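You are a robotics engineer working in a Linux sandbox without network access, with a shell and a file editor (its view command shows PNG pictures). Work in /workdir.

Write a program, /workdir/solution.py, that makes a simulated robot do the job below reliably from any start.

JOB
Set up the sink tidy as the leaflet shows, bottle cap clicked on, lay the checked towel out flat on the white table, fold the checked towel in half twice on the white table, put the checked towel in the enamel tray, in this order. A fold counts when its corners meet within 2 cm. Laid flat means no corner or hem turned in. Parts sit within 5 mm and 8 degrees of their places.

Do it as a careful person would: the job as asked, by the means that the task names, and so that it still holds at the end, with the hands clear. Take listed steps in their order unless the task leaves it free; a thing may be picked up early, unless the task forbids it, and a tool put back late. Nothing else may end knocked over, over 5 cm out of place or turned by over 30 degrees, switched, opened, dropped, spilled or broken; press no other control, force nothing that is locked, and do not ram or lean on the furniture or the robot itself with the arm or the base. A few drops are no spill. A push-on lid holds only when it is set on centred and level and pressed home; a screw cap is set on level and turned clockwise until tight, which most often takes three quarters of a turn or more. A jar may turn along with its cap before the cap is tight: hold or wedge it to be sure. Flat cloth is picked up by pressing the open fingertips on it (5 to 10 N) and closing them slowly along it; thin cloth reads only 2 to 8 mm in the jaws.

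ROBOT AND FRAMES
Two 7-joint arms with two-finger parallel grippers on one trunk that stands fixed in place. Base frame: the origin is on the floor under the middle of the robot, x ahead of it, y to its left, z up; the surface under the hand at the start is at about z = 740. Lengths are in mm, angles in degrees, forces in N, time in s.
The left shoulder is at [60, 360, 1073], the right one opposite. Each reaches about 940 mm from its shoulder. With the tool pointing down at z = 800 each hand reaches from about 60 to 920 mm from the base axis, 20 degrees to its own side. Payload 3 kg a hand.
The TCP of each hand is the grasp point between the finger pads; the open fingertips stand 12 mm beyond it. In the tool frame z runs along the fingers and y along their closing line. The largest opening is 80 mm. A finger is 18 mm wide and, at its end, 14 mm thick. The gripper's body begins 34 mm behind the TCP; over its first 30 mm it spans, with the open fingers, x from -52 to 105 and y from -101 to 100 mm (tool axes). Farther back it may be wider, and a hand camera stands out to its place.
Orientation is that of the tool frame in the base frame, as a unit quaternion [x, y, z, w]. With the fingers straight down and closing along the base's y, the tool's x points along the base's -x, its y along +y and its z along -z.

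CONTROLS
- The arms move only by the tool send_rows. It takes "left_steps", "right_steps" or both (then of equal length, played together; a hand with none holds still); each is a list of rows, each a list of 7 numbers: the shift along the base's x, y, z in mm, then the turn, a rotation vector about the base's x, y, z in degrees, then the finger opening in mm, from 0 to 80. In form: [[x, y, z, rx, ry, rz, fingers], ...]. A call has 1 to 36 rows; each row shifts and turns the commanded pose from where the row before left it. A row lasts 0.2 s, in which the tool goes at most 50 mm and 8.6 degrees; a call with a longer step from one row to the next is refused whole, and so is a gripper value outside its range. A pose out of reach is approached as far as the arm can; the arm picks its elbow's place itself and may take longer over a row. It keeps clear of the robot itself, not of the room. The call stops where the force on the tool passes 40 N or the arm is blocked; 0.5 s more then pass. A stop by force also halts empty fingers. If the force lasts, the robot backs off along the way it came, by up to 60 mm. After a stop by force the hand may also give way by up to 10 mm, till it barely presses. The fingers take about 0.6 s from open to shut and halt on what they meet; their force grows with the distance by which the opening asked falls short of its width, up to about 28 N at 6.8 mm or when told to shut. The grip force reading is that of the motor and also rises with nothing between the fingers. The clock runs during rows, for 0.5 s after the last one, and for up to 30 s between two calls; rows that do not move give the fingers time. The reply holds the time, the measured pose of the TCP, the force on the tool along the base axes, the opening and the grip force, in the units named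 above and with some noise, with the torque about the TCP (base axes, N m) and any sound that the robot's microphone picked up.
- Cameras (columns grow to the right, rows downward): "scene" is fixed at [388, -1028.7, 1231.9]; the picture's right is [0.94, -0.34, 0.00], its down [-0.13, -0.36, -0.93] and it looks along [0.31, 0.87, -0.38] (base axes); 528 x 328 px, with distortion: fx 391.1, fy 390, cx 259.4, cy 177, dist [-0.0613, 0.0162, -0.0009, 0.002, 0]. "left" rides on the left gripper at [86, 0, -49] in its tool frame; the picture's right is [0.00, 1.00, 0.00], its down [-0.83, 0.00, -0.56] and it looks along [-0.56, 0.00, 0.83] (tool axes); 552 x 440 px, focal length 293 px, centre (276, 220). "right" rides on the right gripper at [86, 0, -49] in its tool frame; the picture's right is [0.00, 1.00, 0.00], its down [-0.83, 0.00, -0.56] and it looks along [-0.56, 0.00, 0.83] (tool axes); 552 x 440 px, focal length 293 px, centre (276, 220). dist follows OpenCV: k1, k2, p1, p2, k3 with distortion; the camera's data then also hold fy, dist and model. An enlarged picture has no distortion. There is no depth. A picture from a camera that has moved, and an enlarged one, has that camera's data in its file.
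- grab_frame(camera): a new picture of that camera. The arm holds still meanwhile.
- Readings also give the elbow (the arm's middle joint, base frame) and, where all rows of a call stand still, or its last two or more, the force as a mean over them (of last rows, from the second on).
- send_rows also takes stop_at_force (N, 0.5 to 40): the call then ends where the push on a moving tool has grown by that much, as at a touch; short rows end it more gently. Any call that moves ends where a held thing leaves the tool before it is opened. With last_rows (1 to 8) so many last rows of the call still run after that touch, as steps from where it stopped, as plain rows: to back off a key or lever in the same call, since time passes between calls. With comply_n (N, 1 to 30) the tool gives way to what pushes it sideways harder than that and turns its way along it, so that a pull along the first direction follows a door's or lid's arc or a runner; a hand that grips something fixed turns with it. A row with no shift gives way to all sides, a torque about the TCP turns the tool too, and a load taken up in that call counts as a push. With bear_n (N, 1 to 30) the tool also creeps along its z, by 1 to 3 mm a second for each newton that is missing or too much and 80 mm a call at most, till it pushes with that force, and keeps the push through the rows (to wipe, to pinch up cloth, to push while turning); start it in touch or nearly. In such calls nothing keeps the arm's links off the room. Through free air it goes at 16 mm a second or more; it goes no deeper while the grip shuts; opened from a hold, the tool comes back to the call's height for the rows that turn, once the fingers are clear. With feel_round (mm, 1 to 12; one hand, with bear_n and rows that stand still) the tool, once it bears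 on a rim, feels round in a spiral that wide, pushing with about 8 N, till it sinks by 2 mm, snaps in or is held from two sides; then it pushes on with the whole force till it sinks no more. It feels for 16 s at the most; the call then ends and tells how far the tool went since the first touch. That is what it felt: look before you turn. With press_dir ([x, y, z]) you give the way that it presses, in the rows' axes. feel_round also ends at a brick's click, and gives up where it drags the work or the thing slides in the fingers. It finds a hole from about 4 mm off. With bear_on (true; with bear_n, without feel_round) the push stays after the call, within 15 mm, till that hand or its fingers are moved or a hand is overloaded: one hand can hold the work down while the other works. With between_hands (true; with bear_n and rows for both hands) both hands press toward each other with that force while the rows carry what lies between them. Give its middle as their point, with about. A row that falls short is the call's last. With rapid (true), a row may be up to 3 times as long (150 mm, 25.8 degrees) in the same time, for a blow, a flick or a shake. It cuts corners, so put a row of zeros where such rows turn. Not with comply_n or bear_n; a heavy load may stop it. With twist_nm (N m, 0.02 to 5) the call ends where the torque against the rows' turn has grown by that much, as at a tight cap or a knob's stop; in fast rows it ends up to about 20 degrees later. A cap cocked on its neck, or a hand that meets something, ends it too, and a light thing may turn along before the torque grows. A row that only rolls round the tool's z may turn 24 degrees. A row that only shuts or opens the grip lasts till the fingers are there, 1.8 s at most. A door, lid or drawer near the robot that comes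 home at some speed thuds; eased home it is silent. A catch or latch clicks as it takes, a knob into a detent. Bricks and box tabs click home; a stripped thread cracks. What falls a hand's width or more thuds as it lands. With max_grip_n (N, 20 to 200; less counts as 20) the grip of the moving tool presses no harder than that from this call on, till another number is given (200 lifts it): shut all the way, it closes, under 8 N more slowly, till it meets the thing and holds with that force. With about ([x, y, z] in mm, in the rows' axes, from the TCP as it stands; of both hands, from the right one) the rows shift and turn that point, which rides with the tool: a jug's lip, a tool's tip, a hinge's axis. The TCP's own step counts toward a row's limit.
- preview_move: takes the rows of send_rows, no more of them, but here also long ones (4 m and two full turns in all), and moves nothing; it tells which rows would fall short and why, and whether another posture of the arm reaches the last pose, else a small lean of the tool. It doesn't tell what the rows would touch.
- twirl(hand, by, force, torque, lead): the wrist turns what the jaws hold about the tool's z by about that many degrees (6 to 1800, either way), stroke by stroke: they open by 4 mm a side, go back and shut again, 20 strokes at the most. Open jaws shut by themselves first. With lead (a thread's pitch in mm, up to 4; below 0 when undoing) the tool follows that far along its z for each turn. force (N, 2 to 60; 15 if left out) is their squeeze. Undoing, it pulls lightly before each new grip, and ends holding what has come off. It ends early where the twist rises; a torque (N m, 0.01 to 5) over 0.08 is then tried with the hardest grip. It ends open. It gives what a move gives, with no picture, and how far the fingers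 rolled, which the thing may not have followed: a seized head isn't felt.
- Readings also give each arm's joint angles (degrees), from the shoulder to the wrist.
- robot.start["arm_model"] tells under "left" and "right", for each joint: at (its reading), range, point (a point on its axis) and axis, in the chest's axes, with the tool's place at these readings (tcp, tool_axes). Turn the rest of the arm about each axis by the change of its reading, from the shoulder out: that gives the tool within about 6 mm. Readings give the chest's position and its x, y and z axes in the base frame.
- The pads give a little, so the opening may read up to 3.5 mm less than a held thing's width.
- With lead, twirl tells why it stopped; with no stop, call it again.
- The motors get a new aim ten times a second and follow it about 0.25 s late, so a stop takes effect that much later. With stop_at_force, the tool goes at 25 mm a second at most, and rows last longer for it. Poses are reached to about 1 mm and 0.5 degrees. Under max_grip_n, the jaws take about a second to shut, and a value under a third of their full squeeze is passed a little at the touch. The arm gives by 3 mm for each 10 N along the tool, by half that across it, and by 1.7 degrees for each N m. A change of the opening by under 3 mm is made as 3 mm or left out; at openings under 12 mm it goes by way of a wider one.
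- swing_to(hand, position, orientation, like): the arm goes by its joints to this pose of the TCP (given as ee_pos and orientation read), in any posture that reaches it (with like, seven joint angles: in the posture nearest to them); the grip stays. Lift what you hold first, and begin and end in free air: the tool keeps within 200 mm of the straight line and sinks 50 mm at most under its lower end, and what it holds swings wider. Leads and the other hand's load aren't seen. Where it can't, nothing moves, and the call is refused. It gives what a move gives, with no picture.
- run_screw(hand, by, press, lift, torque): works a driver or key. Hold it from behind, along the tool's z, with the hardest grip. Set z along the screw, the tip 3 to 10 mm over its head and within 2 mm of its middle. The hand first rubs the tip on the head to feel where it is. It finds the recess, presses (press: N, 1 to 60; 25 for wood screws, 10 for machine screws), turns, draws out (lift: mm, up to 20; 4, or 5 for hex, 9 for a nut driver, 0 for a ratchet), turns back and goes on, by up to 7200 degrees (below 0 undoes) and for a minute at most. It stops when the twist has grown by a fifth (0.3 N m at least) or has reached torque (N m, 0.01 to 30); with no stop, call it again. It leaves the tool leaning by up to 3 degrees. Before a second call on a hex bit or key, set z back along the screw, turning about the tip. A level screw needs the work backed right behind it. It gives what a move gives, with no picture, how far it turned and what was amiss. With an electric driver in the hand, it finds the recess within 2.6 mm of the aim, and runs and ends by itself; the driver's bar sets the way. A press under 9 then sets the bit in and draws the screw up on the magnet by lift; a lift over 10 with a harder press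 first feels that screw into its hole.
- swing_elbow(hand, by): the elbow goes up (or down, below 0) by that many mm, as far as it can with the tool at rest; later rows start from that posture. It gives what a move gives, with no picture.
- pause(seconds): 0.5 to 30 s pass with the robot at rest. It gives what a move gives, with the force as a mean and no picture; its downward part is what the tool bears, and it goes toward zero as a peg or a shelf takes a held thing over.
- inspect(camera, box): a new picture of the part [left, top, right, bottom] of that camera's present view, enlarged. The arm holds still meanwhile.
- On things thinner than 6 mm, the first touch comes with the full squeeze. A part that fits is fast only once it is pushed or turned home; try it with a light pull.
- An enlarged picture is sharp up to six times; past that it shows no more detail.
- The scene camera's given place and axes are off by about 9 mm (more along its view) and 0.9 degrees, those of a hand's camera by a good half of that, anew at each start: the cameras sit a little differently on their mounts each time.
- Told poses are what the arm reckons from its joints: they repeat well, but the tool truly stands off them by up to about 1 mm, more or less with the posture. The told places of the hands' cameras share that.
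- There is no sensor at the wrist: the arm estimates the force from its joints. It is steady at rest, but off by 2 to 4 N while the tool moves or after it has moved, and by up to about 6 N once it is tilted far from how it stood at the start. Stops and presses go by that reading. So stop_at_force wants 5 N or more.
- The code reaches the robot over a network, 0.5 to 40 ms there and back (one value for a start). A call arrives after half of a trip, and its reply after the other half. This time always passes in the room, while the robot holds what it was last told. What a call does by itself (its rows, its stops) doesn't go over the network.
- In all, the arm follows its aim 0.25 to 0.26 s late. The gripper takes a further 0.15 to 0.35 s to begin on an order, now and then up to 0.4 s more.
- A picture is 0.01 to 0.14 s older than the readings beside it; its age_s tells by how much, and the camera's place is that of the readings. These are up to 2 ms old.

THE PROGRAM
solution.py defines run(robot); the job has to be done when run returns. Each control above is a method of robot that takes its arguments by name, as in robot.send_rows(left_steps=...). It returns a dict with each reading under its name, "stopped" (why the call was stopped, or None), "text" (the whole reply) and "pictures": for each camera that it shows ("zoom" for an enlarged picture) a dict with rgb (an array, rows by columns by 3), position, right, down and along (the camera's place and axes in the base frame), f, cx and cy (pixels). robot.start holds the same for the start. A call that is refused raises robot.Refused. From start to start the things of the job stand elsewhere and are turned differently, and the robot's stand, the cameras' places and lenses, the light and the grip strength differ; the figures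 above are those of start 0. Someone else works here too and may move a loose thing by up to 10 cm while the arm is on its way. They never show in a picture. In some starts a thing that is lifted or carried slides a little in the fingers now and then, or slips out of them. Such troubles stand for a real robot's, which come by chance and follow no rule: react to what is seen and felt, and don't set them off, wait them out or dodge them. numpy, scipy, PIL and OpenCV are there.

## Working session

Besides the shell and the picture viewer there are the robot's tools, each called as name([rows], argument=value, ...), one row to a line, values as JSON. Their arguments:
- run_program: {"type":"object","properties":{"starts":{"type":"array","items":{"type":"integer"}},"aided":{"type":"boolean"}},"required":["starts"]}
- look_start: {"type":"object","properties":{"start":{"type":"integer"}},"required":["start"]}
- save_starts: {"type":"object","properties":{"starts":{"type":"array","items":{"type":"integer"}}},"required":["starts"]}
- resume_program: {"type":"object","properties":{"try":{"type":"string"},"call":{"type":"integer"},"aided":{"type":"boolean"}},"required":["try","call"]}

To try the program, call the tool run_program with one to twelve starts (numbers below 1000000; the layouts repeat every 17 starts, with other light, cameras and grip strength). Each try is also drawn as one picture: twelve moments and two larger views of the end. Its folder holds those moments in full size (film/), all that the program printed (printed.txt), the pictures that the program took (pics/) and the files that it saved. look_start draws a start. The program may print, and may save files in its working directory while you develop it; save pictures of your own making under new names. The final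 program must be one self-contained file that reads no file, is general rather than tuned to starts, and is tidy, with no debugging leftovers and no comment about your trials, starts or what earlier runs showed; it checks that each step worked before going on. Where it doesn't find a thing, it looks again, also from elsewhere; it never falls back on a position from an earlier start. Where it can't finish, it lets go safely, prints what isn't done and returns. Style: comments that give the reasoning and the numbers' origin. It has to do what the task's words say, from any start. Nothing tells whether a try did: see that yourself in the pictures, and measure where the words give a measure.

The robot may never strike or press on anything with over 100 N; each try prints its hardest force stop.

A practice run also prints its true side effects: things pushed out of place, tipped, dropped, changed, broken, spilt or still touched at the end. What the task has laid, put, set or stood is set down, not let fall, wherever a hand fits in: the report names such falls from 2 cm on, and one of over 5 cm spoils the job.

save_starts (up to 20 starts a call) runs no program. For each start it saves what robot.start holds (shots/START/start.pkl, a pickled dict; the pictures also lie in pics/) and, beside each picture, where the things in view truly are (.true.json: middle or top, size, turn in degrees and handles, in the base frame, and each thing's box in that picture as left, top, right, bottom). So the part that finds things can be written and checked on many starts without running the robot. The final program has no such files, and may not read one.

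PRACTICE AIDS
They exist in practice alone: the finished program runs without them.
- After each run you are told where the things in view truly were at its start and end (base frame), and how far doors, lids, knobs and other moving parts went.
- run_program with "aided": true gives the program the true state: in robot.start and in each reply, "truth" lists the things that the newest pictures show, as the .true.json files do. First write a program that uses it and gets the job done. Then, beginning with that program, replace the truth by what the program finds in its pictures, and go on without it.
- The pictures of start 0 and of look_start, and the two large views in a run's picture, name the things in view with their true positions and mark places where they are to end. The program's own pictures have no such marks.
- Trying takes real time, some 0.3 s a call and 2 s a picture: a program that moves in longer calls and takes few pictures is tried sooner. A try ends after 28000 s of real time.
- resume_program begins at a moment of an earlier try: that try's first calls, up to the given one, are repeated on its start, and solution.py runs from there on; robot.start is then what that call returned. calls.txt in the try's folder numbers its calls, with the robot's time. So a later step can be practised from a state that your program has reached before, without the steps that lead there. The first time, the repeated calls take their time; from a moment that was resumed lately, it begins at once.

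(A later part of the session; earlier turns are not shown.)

```bash
cd /workdir; cat dev/m0.py dev/m1.py
```

```text
SIDES = (('left', 1), ('right', -1))
def at_height(at, z): return np.r_[at[:2], z, at[3:]]
def bear(rig, spots, force, layers=1):
    hands = list(spots); at = lambda z: {h: at_height(spots[h], z) for h in hands}
    rig.move(at(815), {**at(790), 'step': 13})
    zero = {h: rig.force(h)[2] for h in hands}
    rig.move({**at(753 + 1.5 * layers), 'step': 12})
    done = set(); hist = []
    for k in range(10):
        lack = {h: force - (rig.force(h)[2] - zero[h]) for h in hands}; hist.append([round(float(force - v), 1) for h, v in lack.items()])
        done |= {h for h in hands if lack[h] < 0.2 * force}
        if len(done) == len(hands): break
        rig.move({h: rig.aim[h] - np.r_[0, 0, np.clip(lack[h] / 3.8, 0.7, 2.5), 0, 0, 0] for h in hands if h not in done})
    log('   bear', len(hist), hist[-2:], [round(float(rig.aim[h][2]), 1) for h in hands])
    return {h: rig.aim[h][2] for h in hands}
PARK = {'left': pose((440, 620), 1020, -45), 'right': pose((480, -380), 1060, 45)}
def approach(rig, spots, opening, z=930):
    rig.grip.update({h: opening for h in spots})
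    goals = {h: leaned(h, at_height(spots[h], z)) if h in spots else PARK[h] for h in HANDS}
    up = {h: at_height(rig.aim[h], max(rig.aim[h][2], z)) for h in HANDS}
    if rig.aim['right'][2] > 1070 and 'right' in spots: rig.move({'right': (goals['right'] + rig.aim['right']) / 2}, goals)
    else: rig.move(up, goals)
    for h in spots: rig.unwind(h)
def take(rig, spots, opening, force, tag, layers=1, inward=None):
    approach(rig, spots, opening); hands = list(spots)
    for k in range(3):
        z = bear(rig, spots, force, layers)
        rig.jaws(hands, [0], max_grip_n=20)
        rig.move({**{h: rig.aim[h] + [0, 0, 20, 0, 0, 0] for h in hands}, 'step': 10}, max_grip_n=200)
        log('   held', tag, [rig.width(h) for h in hands])
        miss = [h for h in hands if rig.width(h) <= 0.9]
        if not miss: return z
        print('miss', tag, end='; ')
        rig.shift(hands, (0, 0, -16), 9); rig.jaws(hands, [opening])
        for h in miss: spots[h][:2] += 7 * unit(inward - spots[h][:2])
        rig.shift(hands, (0, 0, 60))
    raise GiveUp('miss ' + tag)
def moved(rig, hands, by, step=45): return {**{h: rig.aim[h] + np.r_[by, 0, 0, 0] for h in hands}, 'step': step}
def up(rig, hands, first=(0, 0, 0)): rig.move(*[moved(rig, hands, first, 8)] * any(first), moved(rig, hands, np.add(first, (0, 0, 30)), 15), moved(rig, hands, np.add(first, (0, 0, 170))))
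def overview(rig, xy, name, height=2, distance=470):
    rig.grip.update(left=80, right=80); xy = np.array([max(xy[0], 490), xy[1]])
    goal = viewpoint('right', np.r_[xy, TABLE], distance, 180, (22, 14, 30, 6, -4), {})
    rig.move({'left': (PARK['left'] + rig.aim['left']) / 2, 'right': (goal + 3 * rig.aim['right']) / 4}, {'left': PARK['left'], 'right': goal})
    if np.abs(rig.aim['right'] - goal).max() > 5:
        try: rig.call('swing_to', hand='right', position=goal[:3].tolist(), orientation=attitude(goal).as_quat().tolist(), like=upright_joints('right', goal).tolist()); rig.aim['right'] = goal
        except rig.robot.Refused: log('   overview refused')
    for h in HANDS: rig.unwind(h)
    c = Cloth(see(rig, 'right', name), height); t = tw(rig, name)
    log('   cloth', c.area, c.checks, c.whole, c.size.round(), round(c.turn), [c.corner(*s).tolist() for s in ((-1, -1), (1, -1), (1, 1), (-1, 1))])
    return c, t
def state(c=None): t = TRUTH['checked towel']; return f"{t['lies_open']} z{t['top_z']:.0f}" + (f" a{c.area // 1000}" if c else '')
def spread4(t): return round(max(np.linalg.norm(a - b) for a in t for b in t))
def slide(rig, to):
    t = W['tray']; h = 'left'; rig.grip[h] = 24; grip = lambda t, z: pose(t[:2] + 116 * heading(t[3]), z, t[3] + 90)
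    approach(rig, {h: grip(t, 900)}, 24, 900)
    rig.move({h: grip(t, 800)}, {h: grip(t, 766), 'step': 17})
    rig.jaws([h], [0]); rig.go(h, grip(to, 766), 22)
    rig.jaws([h], [24]); rig.shift([h], (0, 0, 160)); see(rig, h, ''); log('   tray', W['tray'], to)
def pair(xy, z, half, turn, step, roll=0, pitch=0):
    d = half * heading(turn)
    return {'left': leaned('left', pose(xy + d, z, turn - 180, pitch, -roll)), 'right': leaned('right', pose(xy - d, z, turn, pitch, roll)), 'step': step}
def rel(t, b): return ((t - t.mean(0))[:, :2] @ np.c_[heading(b), heading(b + 90)]).round().astype(int).tolist()
def sides(t): return [round(np.linalg.norm(t[i] - t[i - 1])) for i in range(4)]
def flat(t): T = TRUTH['checked towel']; return np.abs(np.array(sides(t)) - [511, 353, 513, 352]).max() < 8 and T['top_z'] < 752
def corners(rig, tag, hand='right'): snap(rig, hand, tag); snap(rig, 'scene'); truth(rig); return tw(rig, tag)
TIDYX = [501, 646, 609, 547, 568, 578, 513, 502, 617, 607, 581, 556, 569, 422, 651, 461, 671]
def begin(robot):
    rig = Rig(robot); truth(rig)
    rig.move({'left': pose((560, 360), 1120, 0, 20), 'right': pose((520, -340), 1120, 0, 20)})
    see(rig, 'right', ''); see(rig, 'left', '')
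    rig.move({'left': pose((660, 260), 1100, 0, 12), 'right': pose((680, -340), 1100, 0, 12)})
    see(rig, 'right', ''); see(rig, 'left', '')
    return rig, TIDYX.index(int(W['tidy'][0]))
def corner_spots(c, inward=0):
    if inward: return {h: pose(p + (c.edge(p, c.ahead) - 26) * c.ahead, 750, c.turn - side * 90) for h, side in SIDES for p in [c.corner(1, side) - inward * side * c.left]}
    return {h: pose(c.spot_along(c.corner(1, side) - 26 * c.ahead, side * c.left, 40), 750, c.turn - side * 90) for h, side in SIDES}
def corner_goals(c, left):
    l, r = c.corner(1, 1), c.corner(1, -1); y = max(r[1], left + 135); x = (l[0] + r[0]) / 2
    return {'left': np.array([x, max(l[1] + 70, y + 310)]), 'right': np.array([x, y])}
def draw_near(rig, c, left):
    G = corner_goals(c, left)
    need = next(d for d in range(0, 300, 5) if all(in_reach(h, pose(G[h] - [d + 14, 0], 750, -side * 90)) for h, side in SIDES))
    if need <= 12: return False
    p = (c.corner(-1, 1) + c.corner(-1, -1)) / 2 + 60 * c.ahead; h = 'right'
    approach(rig, {h: pose(p, 760, c.turn)}, 70)
    rig.move({h: pose(p, 810, c.turn)}, {h: pose(p, 760, c.turn), 'step': 15}); rig.jaws([h], [0], max_grip_n=20)
    rig.move({h: pose(p - [need + 5, 0], 766, c.turn), 'step': 15}); print('near', need, end=' '); rig.jaws([h], [60], max_grip_n=200); up(rig, [h])
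    return True
def press_pose(h, xy, yaw):
    P = [leaned(h, pose(xy, 752, yaw + d)) for d in range(-180, 181, 15)]; P = np.array([p for p in P if in_reach(h, p)])
    return P[np.argmax(np.minimum(clearance(P, hand_points(0), others()), 15) - np.abs(P[:, 3] - yaw) / 40 - np.abs(P[:, 4:]).sum(1) / 5)]
def draw_out(rig, c, left):
    goals = corner_goals(c, left)
    G = {h: press_pose(h, c.corner(1, side) - 12 * c.ahead - (6 if side > 0 else 14) * side * c.left, c.turn - side * 90) for h, side in SIDES}
    approach(rig, G, 0); bear(rig, G, 5)
    rig.move({**{h: rig.aim[h] + np.r_[goals[h] - c.corner(1, side), 0, 0, 0, 0] for h, side in SIDES}, 'step': 14}); up(rig, HANDS)
def spread(rig, c, near, yc, front, inward=0):
    G = corner_spots(c, inward)
    z = take(rig, G, 40, 7, 'corner', 1, c.middle)
    half = max(170, np.linalg.norm(G['left'][:2] - G['right'][:2]) / 2 - 10)
    two = lambda x, z, step: pair(np.array([x, yc]), z, half, 90, step)
    first, stop = front - 15, near + 328
    if rig.move(moved(rig, HANDS, (-20, 0, 50), 20), two(560, 1120, 30)): raise GiveUp('lift')
    half = max(215 - inward, half - 10)
    if rig.move(two(560, 1120, 12), stop_at_force=10): raise GiveUp('stretch')
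    pull = lambda: (rig.force('right')[1] - rig.force('left')[1]) / 2
    hist = [round(float(pull()), 1)]
    for half in range(int(half) + 6, 256, 6):
        if rig.move(two(560, 1120, 6)): raise GiveUp('stretch2')
        hist.append(round(float(pull()), 1))
        if hist[-1] - min(hist) > 3: break
    log('   stretch', half, hist); half -= 5
    if min(rig.width(h) for h in HANDS) < 0.9: raise GiveUp('lost')
    rig.move(two(first, 1110, 28), two(first, 1030, 20), two(stop - 100, 825, 22), two(stop - 30, 785, 14), two(stop, 769, 10))
    rig.jaws(HANDS, [70], max_grip_n=20); up(rig, HANDS)
def drag(rig, x, yc, way, half=190):
    G = {h: pose((x, yc + side * half), 750, -side * 90) for h, side in SIDES}
    approach(rig, G, 0, 860); bear(rig, G, 4.5)
    rig.move({**{h: rig.aim[h] + np.r_[way, side * 5, 0, 0, 0, 0] for h, side in SIDES}, 'step': 14}); up(rig, HANDS)
def lay_flat(rig, front, left, yc):
    c, t = overview(rig, np.array(TRUTH['checked towel']['corners']).mean(0)[:2] + [30, 0], 'pleated')
    if draw_near(rig, c, left): c, t = overview(rig, c.middle - [30, 0], 'pleated')
    draw_out(rig, c, left); c, t = overview(rig, c.middle + [30, 60], 'drawn')
    laid, near = max(front + 45, 440), max(front + 25, 380)
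    for k in range(2):
        spread(rig, c, laid, yc, front, 70 * k)
        drag(rig, laid + 90, yc, -112); back = near - laid + 112
        x = next(x for x in range(int(near + 314), 0, -5) if all(in_reach(h, pose((x + 8, yc + side * 175), 750, -side * 90)) for h, side in SIDES))
        drag(rig, x - back, yc, back, 170)
        c, t = overview(rig, (near + 177, yc), 'flat'); print('flat', state(c), sides(t), (t.mean(0)[:2] - (near + 177, yc)).round(), end='; ')
        if flat(t): return c, t
    raise GiveUp('not flat')
def fold1(rig, c, t, front, hem, y, V):
    t = t[:, :2]; f, n = (t[1] + t[2]) / 2, (t[0] + t[3]) / 2; u = unit(f - n); w = np.array([-u[1], u[0]])
    f, n = f + V['f1'][0] * w - 8 * u, n + V['f1'][1] * w + 13 * u
    a, half, m = bearing(f - n), np.linalg.norm(f - n) / 2, (f + n) / 2
    G = pair(m, 752, half, a, 0); del G['step']
    z = take(rig, G, V['w1'], 9, 'middle1', 1, m); top = np.array([front - 30, y])
    rig.move(pair(m, 830, half, a, 18), pair(m, 1020, half, a, 24), *[pair(m + s * s * (top - m), 1020, half, a + s * (90 - a), 30) for s in np.linspace(0, 1, 13)[1:]])
    for h in HANDS: rig.unwind(h)
    t = corners(rig, 'hang1'); print('hang1', t[:, 2] - t[:, 2].min(), end=' ')
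    at = lambda x, z, step: pair(np.array([x, y]), z, half, 90, step)
    rig.move(at(front - 30, 945, 16), at(front + 90, 900, 16), at(hem + 200, 790, 16), at(hem + 243, 764, 9))
    rig.jaws(HANDS, [24]); up(rig, HANDS, (18, 0, 4))
def fold2(rig, t, y, V):
    t = t[:, :2]; r, l = (t[0] + t[3]) / 2, (t[1] + t[2]) / 2; v = unit(l - r); u = np.array([v[1], -v[0]]); p = (l + r) / 2
    n, f = p + V['inset'] * u + V['f2'][1] * v, p + 240 * u + V['f2'][0] * v
    a, half, m = bearing(f - n), np.linalg.norm(f - n) / 2, (f + n) / 2
    duo = lambda xy, z, turn, step, pitch=0: pair(xy, z, half, turn, step, 0, pitch)
    G = duo(m, 752, a, 0, V['pitch']); del G['step']
    z = take(rig, G, V['w2'], 15, 'middle2', 2, m); snap(rig, 'right', 'pinch2'); print('w', rig.width('left'), rig.width('right'), end=' ')
    at = lambda s, z, step: duo(np.array([m[0], y + s]), z, 0, step, V['pitch'])
    rig.move(duo(m, 830, a, 15, V['pitch']), duo(m, 950, a, 20, V['pitch']), at(-280, 950, 22))
    t = corners(rig, 'hang2'); print('hang2', np.array(rel(t, 0))[:, 0], t[:, 2] - t[:, 2].min(), end=' ')
    rig.move(at(-130, 800, 14), at(-30, 770, 12))
    rig.jaws(HANDS, [28]); up(rig, HANDS, (0, 32, 4))
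def load(rig, c, t, V):
    u, w = c.ahead, c.left; p = c.middle + 88 * w; tray = W['tray']; inner, wide, drift, force = V['regrip']
    offs = {'left': 0} if V['hands'] == 1 else {'left': 108, 'right': -108}; hands = list(offs)
    G = {h: pose(q + (c.edge(q, w) - inner + wide / 2) * w, 752, c.turn - 180 * (o > 0), 0, 2.5 if o > 0 else -2.5) for h, o in offs.items() for q in [p + o * u]}
    edge = np.mean([c.edge(p + o * u, w) for o in offs.values()]); length = edge + c.edge(c.middle - 88 * w, -w) + 176
    approach(rig, G, wide); bear(rig, G, force, 4)
    n = int(wide // 6); steps = [[*map(float, drift * wide / 2 / n * w), 0, 0, 0, 0, wide * (1 - k / n)] for k in range(1, n + 1)] + [[0.0] * 7] * 3
    rig.call('send_rows', **{h + '_steps': steps for h in hands}, max_grip_n=200)
    for h in hands: rig.aim[h][:2] += drift * wide / 2 * w; rig.grip[h] = 0
    t = corners(rig, 'regrip', hands[-1]); print('regrip', V['hands'], V['regrip'], [rig.width(h) for h in hands], spread4(t), end=' ')
    way = heading(tray[3] + 180); start = np.mean([rig.aim[h][:2] for h in hands], 0); end = tray[:2] + (88 - inner) * way; b = tray[3] + 90
    at = lambda xy, z, step: {**{h: leaned(h, pose(xy + o * heading(b), z, b - 180 * (o > 0))) for h, o in offs.items()}, 'step': step}
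    rig.move(at(start + 15 * way, V['high'], 12), at(end - 40 * way, V['high'], 14), at(end + 6 * way, 785, 9))
    t = corners(rig, 'carried', hands[-1]); print('carried', spread4(t), end=' ')
    rig.jaws(hands, [30]); up(rig, hands, (*(30 * way), 4))
def towel(rig):
    front = TRUTH['white table']['top'][0] - 365
    left = max([rect(W['tidy'], (156, 110), W['tidy'][3])[:, 1].max()] + [W[k][1] + 30 for k in SEAT])
    yc = max(left + 365, 100); home = W['tray'].copy()
    rig.go('left', pose((480, 420), 1080, 0))
    views = orbit(rig, 'right', W['tidy'][:3] + [0, 0, 32], 240, 3, '', spread=110); fit('tidy', W['tidy'], views, others('tidy'), (0, 1, 3), (16, 9, 4, 2.5, 2, 2), MOUNT['right'])
    right = rect(home, (235, 320), home[3])[:, 1].min(); need = yc + 290 - right
    if need > 0: slide(rig, home + [0, need, 0, 0, 0, 0])
    c, t = lay_flat(rig, front, left, yc)
    hem = max(front + 45, 400); y1 = max(left + 230, 90)
    fold1(rig, c, t, front, hem, y1, V); rig.shift(HANDS, (-100, 0, 100))
    t = corners(rig, 'fold1'); print('\nFOLD1', V['f1'], V['w1'], (t[3] - t[0])[:2].astype(int), (t[2] - t[1])[:2].astype(int), state())
    y = max(left + 310, 80)
    fold2(rig, t, y, V)
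    c, t = overview(rig, np.array([hem + 128, y - 88]), 'fold2', 6, 380); print('FOLD2', V['inset'], V['w2'], V['pitch'], spread4(t), rel(t, 0), state(c))
    if spread4(t) > 70: return
    slide(rig, np.r_[c.middle + (c.edge(c.middle + 88 * c.left, c.left) + 88 + 45 + 116) * c.left, TABLE, c.turn - 90, 0, 0])
    load(rig, c, t, V); h = 'left'; t = W['tray']
    rig.move({'right': PARK['right'], h: viewpoint(h, t[:3], 340, 0, (20, 12, 4), {})}); c = Cloth(see(rig, h, 'loaded'), 8); b = t[3] + 90; t = tw(rig, 'loaded'); print('LOADED', spread4(t), rel(t, b), state(c))
ORDER = [1, 4, 7, 12, 13, 15, 0, 9, 6, 3, 10, 8]
V = dict(f2=(0, 0), w1=50)
def run(robot):
    try:
        rig, s = begin(robot); k = ORDER.index(s)
        V['f1'] = ((-3.3, 3.3), (-5.5, 5.5))[k % 2]; V['w2'] = (60, 80)[k // 2 % 2]; V['inset'], V['pitch'] = ((20, 0), (20, -6), (45, -8))[k // 4]
        V['hands'] = (1, 2)[k % 3 == 0]; V['regrip'] = ((55, 76, -1, 9), (55, 76, 0, 10))[(k + k // 2) % 2]; V['high'] = 815 if V['hands'] == 2 else 835
        towel(rig)
    except GiveUp as e: print('GAVE UP', e)
```

```bash
cd /workdir; cat src/c1_shapes.py src/c2_view.py src/c4_cloth.py src/d_plan.py src/z_dbg.py
```

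```text
# A thing's place is (x, y, z of its foot, yaw, pitch, roll). Round things are given by their outline
# (radius, height) from the foot up, the others by length, width and height.
PROFILES = {
    'cup': [(26.8, 0), (26.8, 66)],
    'brush': [(19.5, 0), (20, 16), (21, 34), (18, 37), (9, 46), (9, 72), (14.7, 84), (14.5, 95), (11, 100), (4, 101)],
    'bottle': [(26.3, 0), (26.5, 83.5), (10.7, 100), (10.7, 114)],
    'cap': [(14.4, 0), (14.6, 13), (13, 17), (4.5, 19), (4.5, 27)]}
BLOCKS = {'tidy': (156, 110, 32), 'sponge': (84, 22.4, 57.4), 'tray': (232, 316, 26)}
HOLES, HOLE_RADIUS = ((-39, -16), (39, -16)), 28.0
CUP_BORE = 25.7
SLOT, SLOT_SIZE = (0, 36), (88, 25.5)
LEAFLET_LEAN = 0.5  # mm back for each mm up


def axes_of(place):
    return Rotation.from_euler('ZYX', place[3:], degrees=True).as_matrix()


def to_base(place, points):
    return points @ axes_of(place).T + place[:3]


def to_own(place, points):
    return (points - place[:3]) @ axes_of(place)


def grid(xs, ys, zs):
    return np.array(np.meshgrid(xs, ys, zs)).reshape(3, -1).T


def circle(count):
    return heading(np.arange(count) * 360 / count).T


def distance_to(name, place, points):
    """Signed distances of points from a thing."""
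    x, y, up = np.moveaxis(to_own(place, points), -1, 0)
    if name in PROFILES:
        outline = np.array(PROFILES[name], float)
        chain = np.vstack([[0, 0], outline, [0, outline[-1, 1]]])
        out = np.hypot(x, y)
        gaps = []
        for (r, h), (dr, dh) in zip(chain, np.diff(chain, axis=0)):
            share = np.clip(((out - r) * dr + (up - h) * dh) / (dr * dr + dh * dh), 0, 1)
            gaps.append(np.hypot(out - r - share * dr, up - h - share * dh))
        inside = out < np.interp(up, outline[:, 1], outline[:, 0], left=0, right=0)
        return np.min(gaps, axis=0) * np.where(inside, -1, 1)
    if name == 'leaflet':  # its place is the middle of its lower edge; an A3 sheet
        beyond = np.array([np.abs(x) - 210, (LEAFLET_LEAN * up - y) * 0.9, up - 265])
    else:
        length, width, top = BLOCKS[name]
        beyond = np.array([np.abs(x) - length / 2, np.abs(y) - width / 2, np.abs(up - top / 2) - top / 2])
    return np.linalg.norm(np.maximum(beyond, 0), axis=0) + np.minimum(beyond.max(axis=0), 0)


def line_edge(start, end, margin):
    """Rows of (point, direction) along a straight edge, its ends left out."""
    start, end = np.array(start, float), np.array(end, float)
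    length = np.linalg.norm(end - start)
    way = (end - start) / length
    return [np.r_[start + s * way, way] for s in np.arange(margin, length - margin + 0.1, max(3, length / 40))]


def ring_edge(middle, radius, height, directions):
    return [np.r_[middle + radius * d, height, -d[1], d[0], 0] for d in directions]


def frame_edges(middle, size, height):
    corners = [np.r_[np.add(middle, np.multiply(size, sign) / 2), height]
               for sign in ((-1, -1), (1, -1), (1, 1), (-1, 1))]
    return [row for k in range(4) for row in line_edge(corners[k - 1], corners[k], 4)]


def block_outline(size, eye, margin):
    """The edges of a box between a face that the eye sees and one that it does not."""
    middle, half = np.array([0, 0, size[2] / 2]), np.array(size) / 2
    rows = []
    for along, a, b in ((0, 1, 2), (1, 2, 0), (2, 0, 1)):
        for sign_a, sign_b in ((-1, -1), (-1, 1), (1, -1), (1, 1)):
            if (sign_a * (eye - middle)[a] > half[a]) != (sign_b * (eye - middle)[b] > half[b]):
                ends = np.tile(half, (2, 1))
                ends[:, [a, b]] *= sign_a, sign_b
                ends[0, along] *= -1
                rows += line_edge(*(ends + middle), margin)
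    return rows


def round_outline(profile, eye):
    """Where the lines of sight graze a turned thing: on its flanks, and on the rings where flanks meet."""
    outline = np.array(profile, float)
    steps = np.diff(outline, axis=0)
    normals = np.vstack([[0, -1], [unit(np.array([dh, -dr])) for dr, dh in steps], [0, 1]])
    rows = []
    for start, step, (out, up) in zip(outline, steps, normals[1:]):
        count = int(np.ceil(np.linalg.norm(step) / 4))
        for radius, height in start + np.outer((np.arange(count) + 0.5) / count, step):
            cosine = (radius - up * (eye[2] - height) / out) / max(np.hypot(*eye[:2]), 1e-6)
            for side in (-1, 1) if abs(cosine) < 1 else ():
                d = heading(bearing(eye) + side * np.degrees(np.arccos(cosine)))
                rows.append(np.r_[radius * d, height, unit(np.r_[step[0] * d, step[1]])])
    for k, (radius, height) in enumerate(outline):
        around = circle(int(radius * 2.2))
        seen = [out * (around @ eye[:2] - radius) + up * (eye[2] - height) > 0 for out, up in normals[k:k + 2]]
        if normals[k + 1, 1] > normals[k, 1]:
            rows += ring_edge(np.zeros(2), radius, height, around[seen[0] != seen[1]])
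    return rows


def edges_of(name, eye):
    """Rows of (point, direction), in the thing's frame, of the edges that show from the eye."""
    if name == 'tidy':
        length, width, top = BLOCKS[name]
        rows = frame_edges((0, 0), (length, width), top) + frame_edges(SLOT, SLOT_SIZE, top)
        rows += [row for hole in HOLES for row in ring_edge(np.array(hole), HOLE_RADIUS, top, circle(48))]
    elif name in BLOCKS:
        rows = block_outline(BLOCKS[name], eye, 25 if name == 'tray' else 5)
    else:
        rows = round_outline(PROFILES[name], eye)
    if name == 'cup':  # the rim's inner edge shows far better than its outer one
        top = PROFILES[name][-1][1]
        rows = [row for row in rows if row[2] < top] + ring_edge(np.zeros(2), CUP_BORE, top, circle(60))
    return np.array(rows)
class View:
    """A picture of a hand's camera."""

    def __init__(self, picture, opening, mount):
        self.rgb = picture['rgb'].astype(np.float32)
        self.focal, self.centre = picture['f'], np.array([picture['cx'], picture['cy']]) - 0.5
        self.told_eye = np.array(picture['position'], float)
        self.told_axes = np.array([picture['right'], picture['down'], picture['along']], float).T
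        self.tone = np.log(cv2.GaussianBlur(self.rgb, (0, 0), 0.7) + 40)
        self.colours = {}
        self.correct(mount)
        self.free = self.outside_fingers(opening)

    def correct(self, mount):
        """The mount is the camera's true shift (mm) and turn (degrees) from its told place, in its own axes."""
        self.eye = self.told_eye + self.told_axes @ mount[:3]
        self.axes = self.told_axes @ Rotation.from_rotvec(mount[3:], degrees=True).as_matrix()

    def project(self, points):
        seen = (points - self.eye) @ self.axes
        return seen[..., :2] / np.maximum(seen[..., 2:], 1) * self.focal + self.centre

    def rays(self, pixels):
        return np.c_[(pixels - self.centre) / self.focal, np.ones(len(pixels))] @ self.axes.T

    def outside_fingers(self, opening):
        free = np.ones(self.rgb.shape[:2], np.float32)
        free[:3] = free[-3:] = free[:, :3] = free[:, -3:] = 0
        for side in (-1, 1):
            finger = np.vstack([grid([-11, 11], side * (opening / 2 + np.array([-1.5, 17])), [13, -12]),
                                grid([-14, 14], side * (opening / 2 + np.array([6, 42])), [-36])])
            hull = self.project(((finger - CAMERA_AT) @ CAMERA_AXES) @ self.told_axes.T + self.told_eye)
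            cv2.fillConvexPoly(free, cv2.convexHull(hull.astype(np.int32)), 0)
        return free

    def shows(self, points, things):
        """Which points are in the picture, and hidden neither by the fingers nor by the things."""
        shown = sample(self.free, self.project(points)[None])[0] > 0.99
        toward = self.eye - points
        toward /= np.linalg.norm(toward, axis=1, keepdims=True)
        sight = points[:, None] + toward[:, None] * np.arange(7, 150, 5)[:, None]
        for name, (place, margin) in things.items():
            shown &= distance_to(name, place, sight).min(axis=1) > margin
        return shown

    def colour(self, name):
        """How much each pixel has the named colour (0 to 1), with the table taken as white."""
        if name not in self.colours:
            smooth = cv2.GaussianBlur(self.rgb, (0, 0), 0.6)
            bright = smooth.sum(axis=2)
            white = np.median(smooth[bright >= np.percentile(bright, 70)], axis=0)
            red, green, blue = np.moveaxis(smooth / white, -1, 0)
            total = red + green + blue + 0.08
            excess = {'red': np.minimum(red - green - 0.13 * total, red - green - 2 * (green - blue)) / total * 8,
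                      'blue': ((blue - red) / total - 0.04) * 20}[name]
            self.colours[name] = np.clip(excess + 0.5, 0, 1).astype(np.float32)
        return self.colours[name]

    def contrast(self, pixels, normals):
        """How sharply the colour changes across the normals, at the pixels."""
        return np.linalg.norm(sample(self.tone, pixels + 0.6 * normals) - sample(self.tone, pixels - 0.6 * normals),
                              axis=-1)


def sample(image, pixels):
    pixels = pixels.astype(np.float32)
    return cv2.remap(image, pixels[..., 0], pixels[..., 1], cv2.INTER_LINEAR)


def match_edges(view, name, place, others, span):
    """Pairs the thing's edge points with the picture's edges. A wide span looks for one shift of the whole
    outline, a narrow one searches across each edge. Gives rows of (own point, pixel, normal, contrast)."""
    edges = edges_of(name, to_own(place, view.eye))
    points = to_base(place, edges[:, :3])
    shown = view.shows(points, {**{other: (at, 2.0) for other, at in others.items()}, name: (place, -0.8)})
    if shown.sum() < 8:
        return np.empty((0, 8))
    edges, points = edges[shown], points[shown]
    pixels = view.project(points)
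    along = view.project(points + edges[:, 3:] @ axes_of(place).T) - pixels
    along /= np.linalg.norm(along, axis=1, keepdims=True) + 1e-9
    normals = along[:, ::-1] * [1, -1]
    if span > 6:
        shifts = grid(*[np.arange(-span, span + 1)] * 2, [0])[:, :2]
        score = np.sqrt(view.contrast(pixels[:, None] + shifts, normals[:, None])).mean(axis=0)
        return np.c_[edges[:, :3], pixels + shifts[score.argmax()], normals, np.ones(len(pixels))]
    offsets = np.arange(-span - 0.5, span + 0.6, 0.5)
    across = pixels[:, None] + offsets[:, None] * normals[:, None]
    contrast = sum(view.contrast(across + k * along[:, None], normals[:, None]) for k in (-1.2, 0, 1.2)) / 3
    before, at, after = contrast[:, :-2], contrast[:, 1:-1], contrast[:, 2:]
    peaks = np.where((at > before) & (at >= after), at * np.exp(-(offsets[1:-1] / span) ** 2), 0)
    best = np.arange(len(peaks)), peaks.argmax(axis=1)
    fine = 0.25 * (before - after)[best] / np.minimum((before - 2 * at + after)[best], -1e-6)
    found = pixels + (offsets[1:-1][best[1]] + np.clip(fine, -0.3, 0.3))[:, None] * normals
    return np.c_[edges[:, :3], found, normals, np.where(peaks[best] > 0, at[best], 0)]


def fit(name, place, views, others, free, spans=(9, 4, 2.5, 2), mount=None):
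    """Fits the free components of a thing's place to the edges in the views, and the camera's mount if one
    is given (it is changed in place). Gives the place and the share of the outline that was met."""
    place, free = place.copy(), list(free)
    for span in spans:
        matches = [match_edges(view, name, place, others, span) for view in views]
        weights = np.minimum(np.concatenate(matches)[:, 7] / 0.25, 1)
        if len(weights) < 15:
            return place, 0.0
        first = place[free]

        def misses(values):
            place[free] = values[:len(free)]
            if mount is not None:
                mount[:] = values[len(free):]
                for view in views:
                    view.correct(mount)
            return np.concatenate([((view.project(to_base(place, m[:, :3])) - m[:, 3:5]) * m[:, 5:7]).sum(axis=1)
                                   for view, m in zip(views, matches)])

        def cost(values):
            miss = misses(values)
            # The small terms hold what the pictures leave open; mounts are off by about 3 mm and 0.3 degrees.
            return np.r_[weights * miss / (1 + (miss / (0.25 * span)) ** 2) ** 0.25,
                         (values[:len(free)] - first) * 0.02,
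                         values[len(free):] / np.repeat([3, 0.3], 3) if mount is not None else []]

        miss = misses(least_squares(cost, np.r_[first, mount if mount is not None else []], max_nfev=15).x)
    return place, float(np.mean((np.abs(miss) < 1.3) & (weights > 0.25)))
class Cloth:
    """The towel's outline on the table, as a map with one cell for each mm."""
    ORIGIN, SHAPE = np.array([150, -450]), (900, 1250)

    def __init__(self, view, height=2):
        cells = np.dstack([*(np.indices(self.SHAPE) + self.ORIGIN[:, None, None]), np.full(self.SHAPE, TABLE + height)])
        pixels = view.project(cells)
        self.seen = sample(view.free, pixels) > 0.99
        red = ((sample(view.colour('red'), pixels) > 0.5) & self.seen).astype(np.uint8)
        red = cv2.morphologyEx(red, cv2.MORPH_OPEN, np.ones((3, 3), np.uint8))
        # The pale stripes between the red checks are 12 mm wide.
        whole = cv2.morphologyEx(red, cv2.MORPH_CLOSE, cv2.getStructuringElement(cv2.MORPH_ELLIPSE, (31, 31)))
        outlines = cv2.findContours(whole, cv2.RETR_EXTERNAL, cv2.CHAIN_APPROX_NONE)[0]
        self.mask = np.zeros(self.SHAPE, np.uint8)
        self.area = 0
        if outlines:
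            outline = max(outlines, key=cv2.contourArea)
            cv2.fillPoly(self.mask, [outline], 1)
            self.area = int(self.mask.sum())
            self.outline = (outline[:, 0, ::-1] + self.ORIGIN).astype(float)
            self.middle = np.array(ndimage.center_of_mass(self.mask)) + self.ORIGIN
            count, _, stats, centres = cv2.connectedComponentsWithStats(red & self.mask)
            self.checks = count - 1
            self.squares = centres[(stats[:, 4] > 640) & (stats[:, 4] < 1050), ::-1] + self.ORIGIN
            self.whole = self.seen[cv2.dilate(self.mask, np.ones((7, 7), np.uint8)) > 0].all()
            self.turn = wrap(-cv2.minAreaRect(outline)[2], 0, 90)
            self.ahead, self.left = heading(self.turn), heading(self.turn + 90)
            self.size = np.ptp(self.outline @ np.c_[self.ahead, self.left], axis=0)

    def corner(self, ahead, left):
        """The corner on the far (1) or near (-1), and the left (1) or right (-1) side."""
        return self.outline[np.argmax(self.outline @ (ahead * self.ahead + left * self.left))]

    def covers(self, points):
        cells = np.clip(np.round(points - self.ORIGIN).astype(int), 0, np.subtract(self.SHAPE, 1))
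        return self.mask[cells[..., 0], cells[..., 1]] > 0

    def edge(self, near, outward):
        """How far the cloth reaches beyond a point near its edge (below 0: it ends before the point)."""
        steps = np.arange(-70, 70)
        on = self.covers(near + np.outer(steps, outward))
        return steps[on][-1] if on.any() else steps[0]

    def spot_along(self, near, outward, opening, inset=10):
        """Where fingers that close along the edge stand with both tips on the cloth."""
        along = np.array([-outward[1], outward[0]])
        reach = min(self.edge(near + side * (opening / 2 + 2) * along, outward) for side in (-1, 0, 1))
        return near + (reach - inset) * outward


PITCH = 40.0


def weave(cloth, seed):
    """Numbers the whole checks by (row, column), going from neighbour to neighbour from the one nearest to seed."""
    squares = cloth.squares
    found = {(0, 0): np.linalg.norm(squares - seed, axis=1).argmin()}
    queue = [(0, 0)]
    for row, column in queue:
        for step in ((1, 0), (-1, 0), (0, 1), (0, -1)):
            guess = squares[found[row, column]] + PITCH * (step[0] * cloth.ahead + step[1] * cloth.left)
            miss = np.linalg.norm(squares - guess, axis=1)
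            cell = row + step[0], column + step[1]
            if miss.min() < 11 and cell not in found and miss.argmin() not in found.values():
                found[cell] = miss.argmin()
                queue.append(cell)
    cells = np.array(list(found)) - np.min(list(found), axis=0)
    net = np.full((*cells.max(axis=0) + 1, 2), np.nan)
    net[cells[:, 0], cells[:, 1]] = squares[list(found.values())]
    return net
def hand_points(opening):
    """Points on the lower side of the fingers, the body, the camera and the wrist, in the tool frame."""
    half = opening / 2
    return np.vstack([
        grid([-9, 0, 9], [-half - 14, -half, half, half + 14], [12]),
        grid([-10, 10], [-half - 26, half + 26], [-14]),
        grid(np.linspace(-42, 36, 7), np.linspace(-101, 101, 17), [-34]),
        grid([-52, 36], np.linspace(-104, 104, 9), [-64, -110]),
        grid(np.linspace(48, 105, 6), [-20, 0, 20], [-34, -64]),
        *[np.c_[62 * circle(12), np.full(12, z)] for z in (-150, -200, -250)]])


def clearance(poses, points, things):
    """The least distance of tool-frame points from the things, for each of the poses."""
    poses = np.atleast_2d(poses)
    turned = (Rotation.from_euler('ZYX', poses[:, 3:], degrees=True) * FINGERS_DOWN).as_matrix()
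    placed = np.einsum('nij,pj->npi', turned, points) + poses[:, None, :3]
    return np.min([placed[..., 2].min(axis=1) * 0 + 999] + [distance_to(name, place, placed).min(axis=1) for name, place in things.items()], axis=0)


def in_reach(hand, at):
    """The elbow must be neither stretched nor folded up, and the last joint off its stops."""
    return 250 < np.linalg.norm(wrist_of(hand, at)) < 704 and abs(at[3] - middle_yaw(hand, at)) < 160


def leaned(hand, at):
    """The pose, with the fingers tipped toward or away from the shoulder as far as reaching it takes."""
    turn = heading(bearing(at[:2] - SHOULDER[hand]) - at[3])
    for lean in sorted(range(-40, 41, 4), key=abs):
        tipped = at + np.r_[0, 0, 0, 0, -lean * turn[0], lean * turn[1]]
        if in_reach(hand, tipped):
            return tipped
    return at


def viewpoint(hand, target, distance, yaw, pitches, things):
    """A pose whose camera has the target in the middle of the part of its picture that is above the fingers."""
    sight = CAMERA_AT + distance * CAMERA_AXES @ unit(np.array([0, -0.22, 1]))
    for pitch in pitches:
        at = pose((0, 0), 0, yaw, pitch)
        at[:3] = target - attitude(at).apply(sight)
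        if in_reach(hand, at) and clearance(at, hand_points(80), things)[0] > 18:
            return at
    return None
import pickle
def log(*a):
    with open('log.txt', 'a') as f: print(*a, file=f)
class Dbg:
    n = 0
def snap(rig, cam, name=''):
    rep = rig.call('grab_frame', camera=cam)
    Dbg.n += 1
    if name: pickle.dump({'pic': rep['pictures'][cam], 'truth': rep.get('truth'), 'state': {k: v for k, v in rig.state.items() if k not in ('pictures', 'arm_model')}}, open(f'{Dbg.n:03d}_{name}.pkl', 'wb'))
    return rep['pictures'][cam]
TRUTH = {}
def truth(rig):
    TRUTH.update({t['name']: t for t in rig.state.get('truth') or []})
    return TRUTH
def tw(rig, tag=''):
    t = truth(rig)['checked towel']
    log(f"  [{rig.state['time_s']:.0f}] towel {tag}", np.array(t['own_corners']).astype(int).tolist(), t['top_z'], t['lies_open'])
    return np.array(t['own_corners'])
def say(rig, tag, hands=HANDS):
    log(f"[{rig.state['time_s']:.0f}] {tag}:", '; '.join(f"{h[0]} p={rig.measured(h)[:3].round(1).tolist()} F={rig.force(h).tolist()} w={rig.width(h)}" for h in hands))
def rect(c, s, yaw):
    u, v = heading(yaw), heading(yaw + 90)
    return np.array([np.array(c[:2]) + i * s[0] / 2 * u + j * s[1] / 2 * v for i, j in ((-1, -1), (1, -1), (1, 1), (-1, 1))])
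def near_far(c):
    c = c[:, :2]; o = np.argsort(c[:, 0]); n = c[o[:2]]; f = c[o[2:]]
    n = n[np.argsort(n[:, 1])]; f = f[np.argsort(f[:, 1])]
    return n[0], f[0], f[1], n[1]
```

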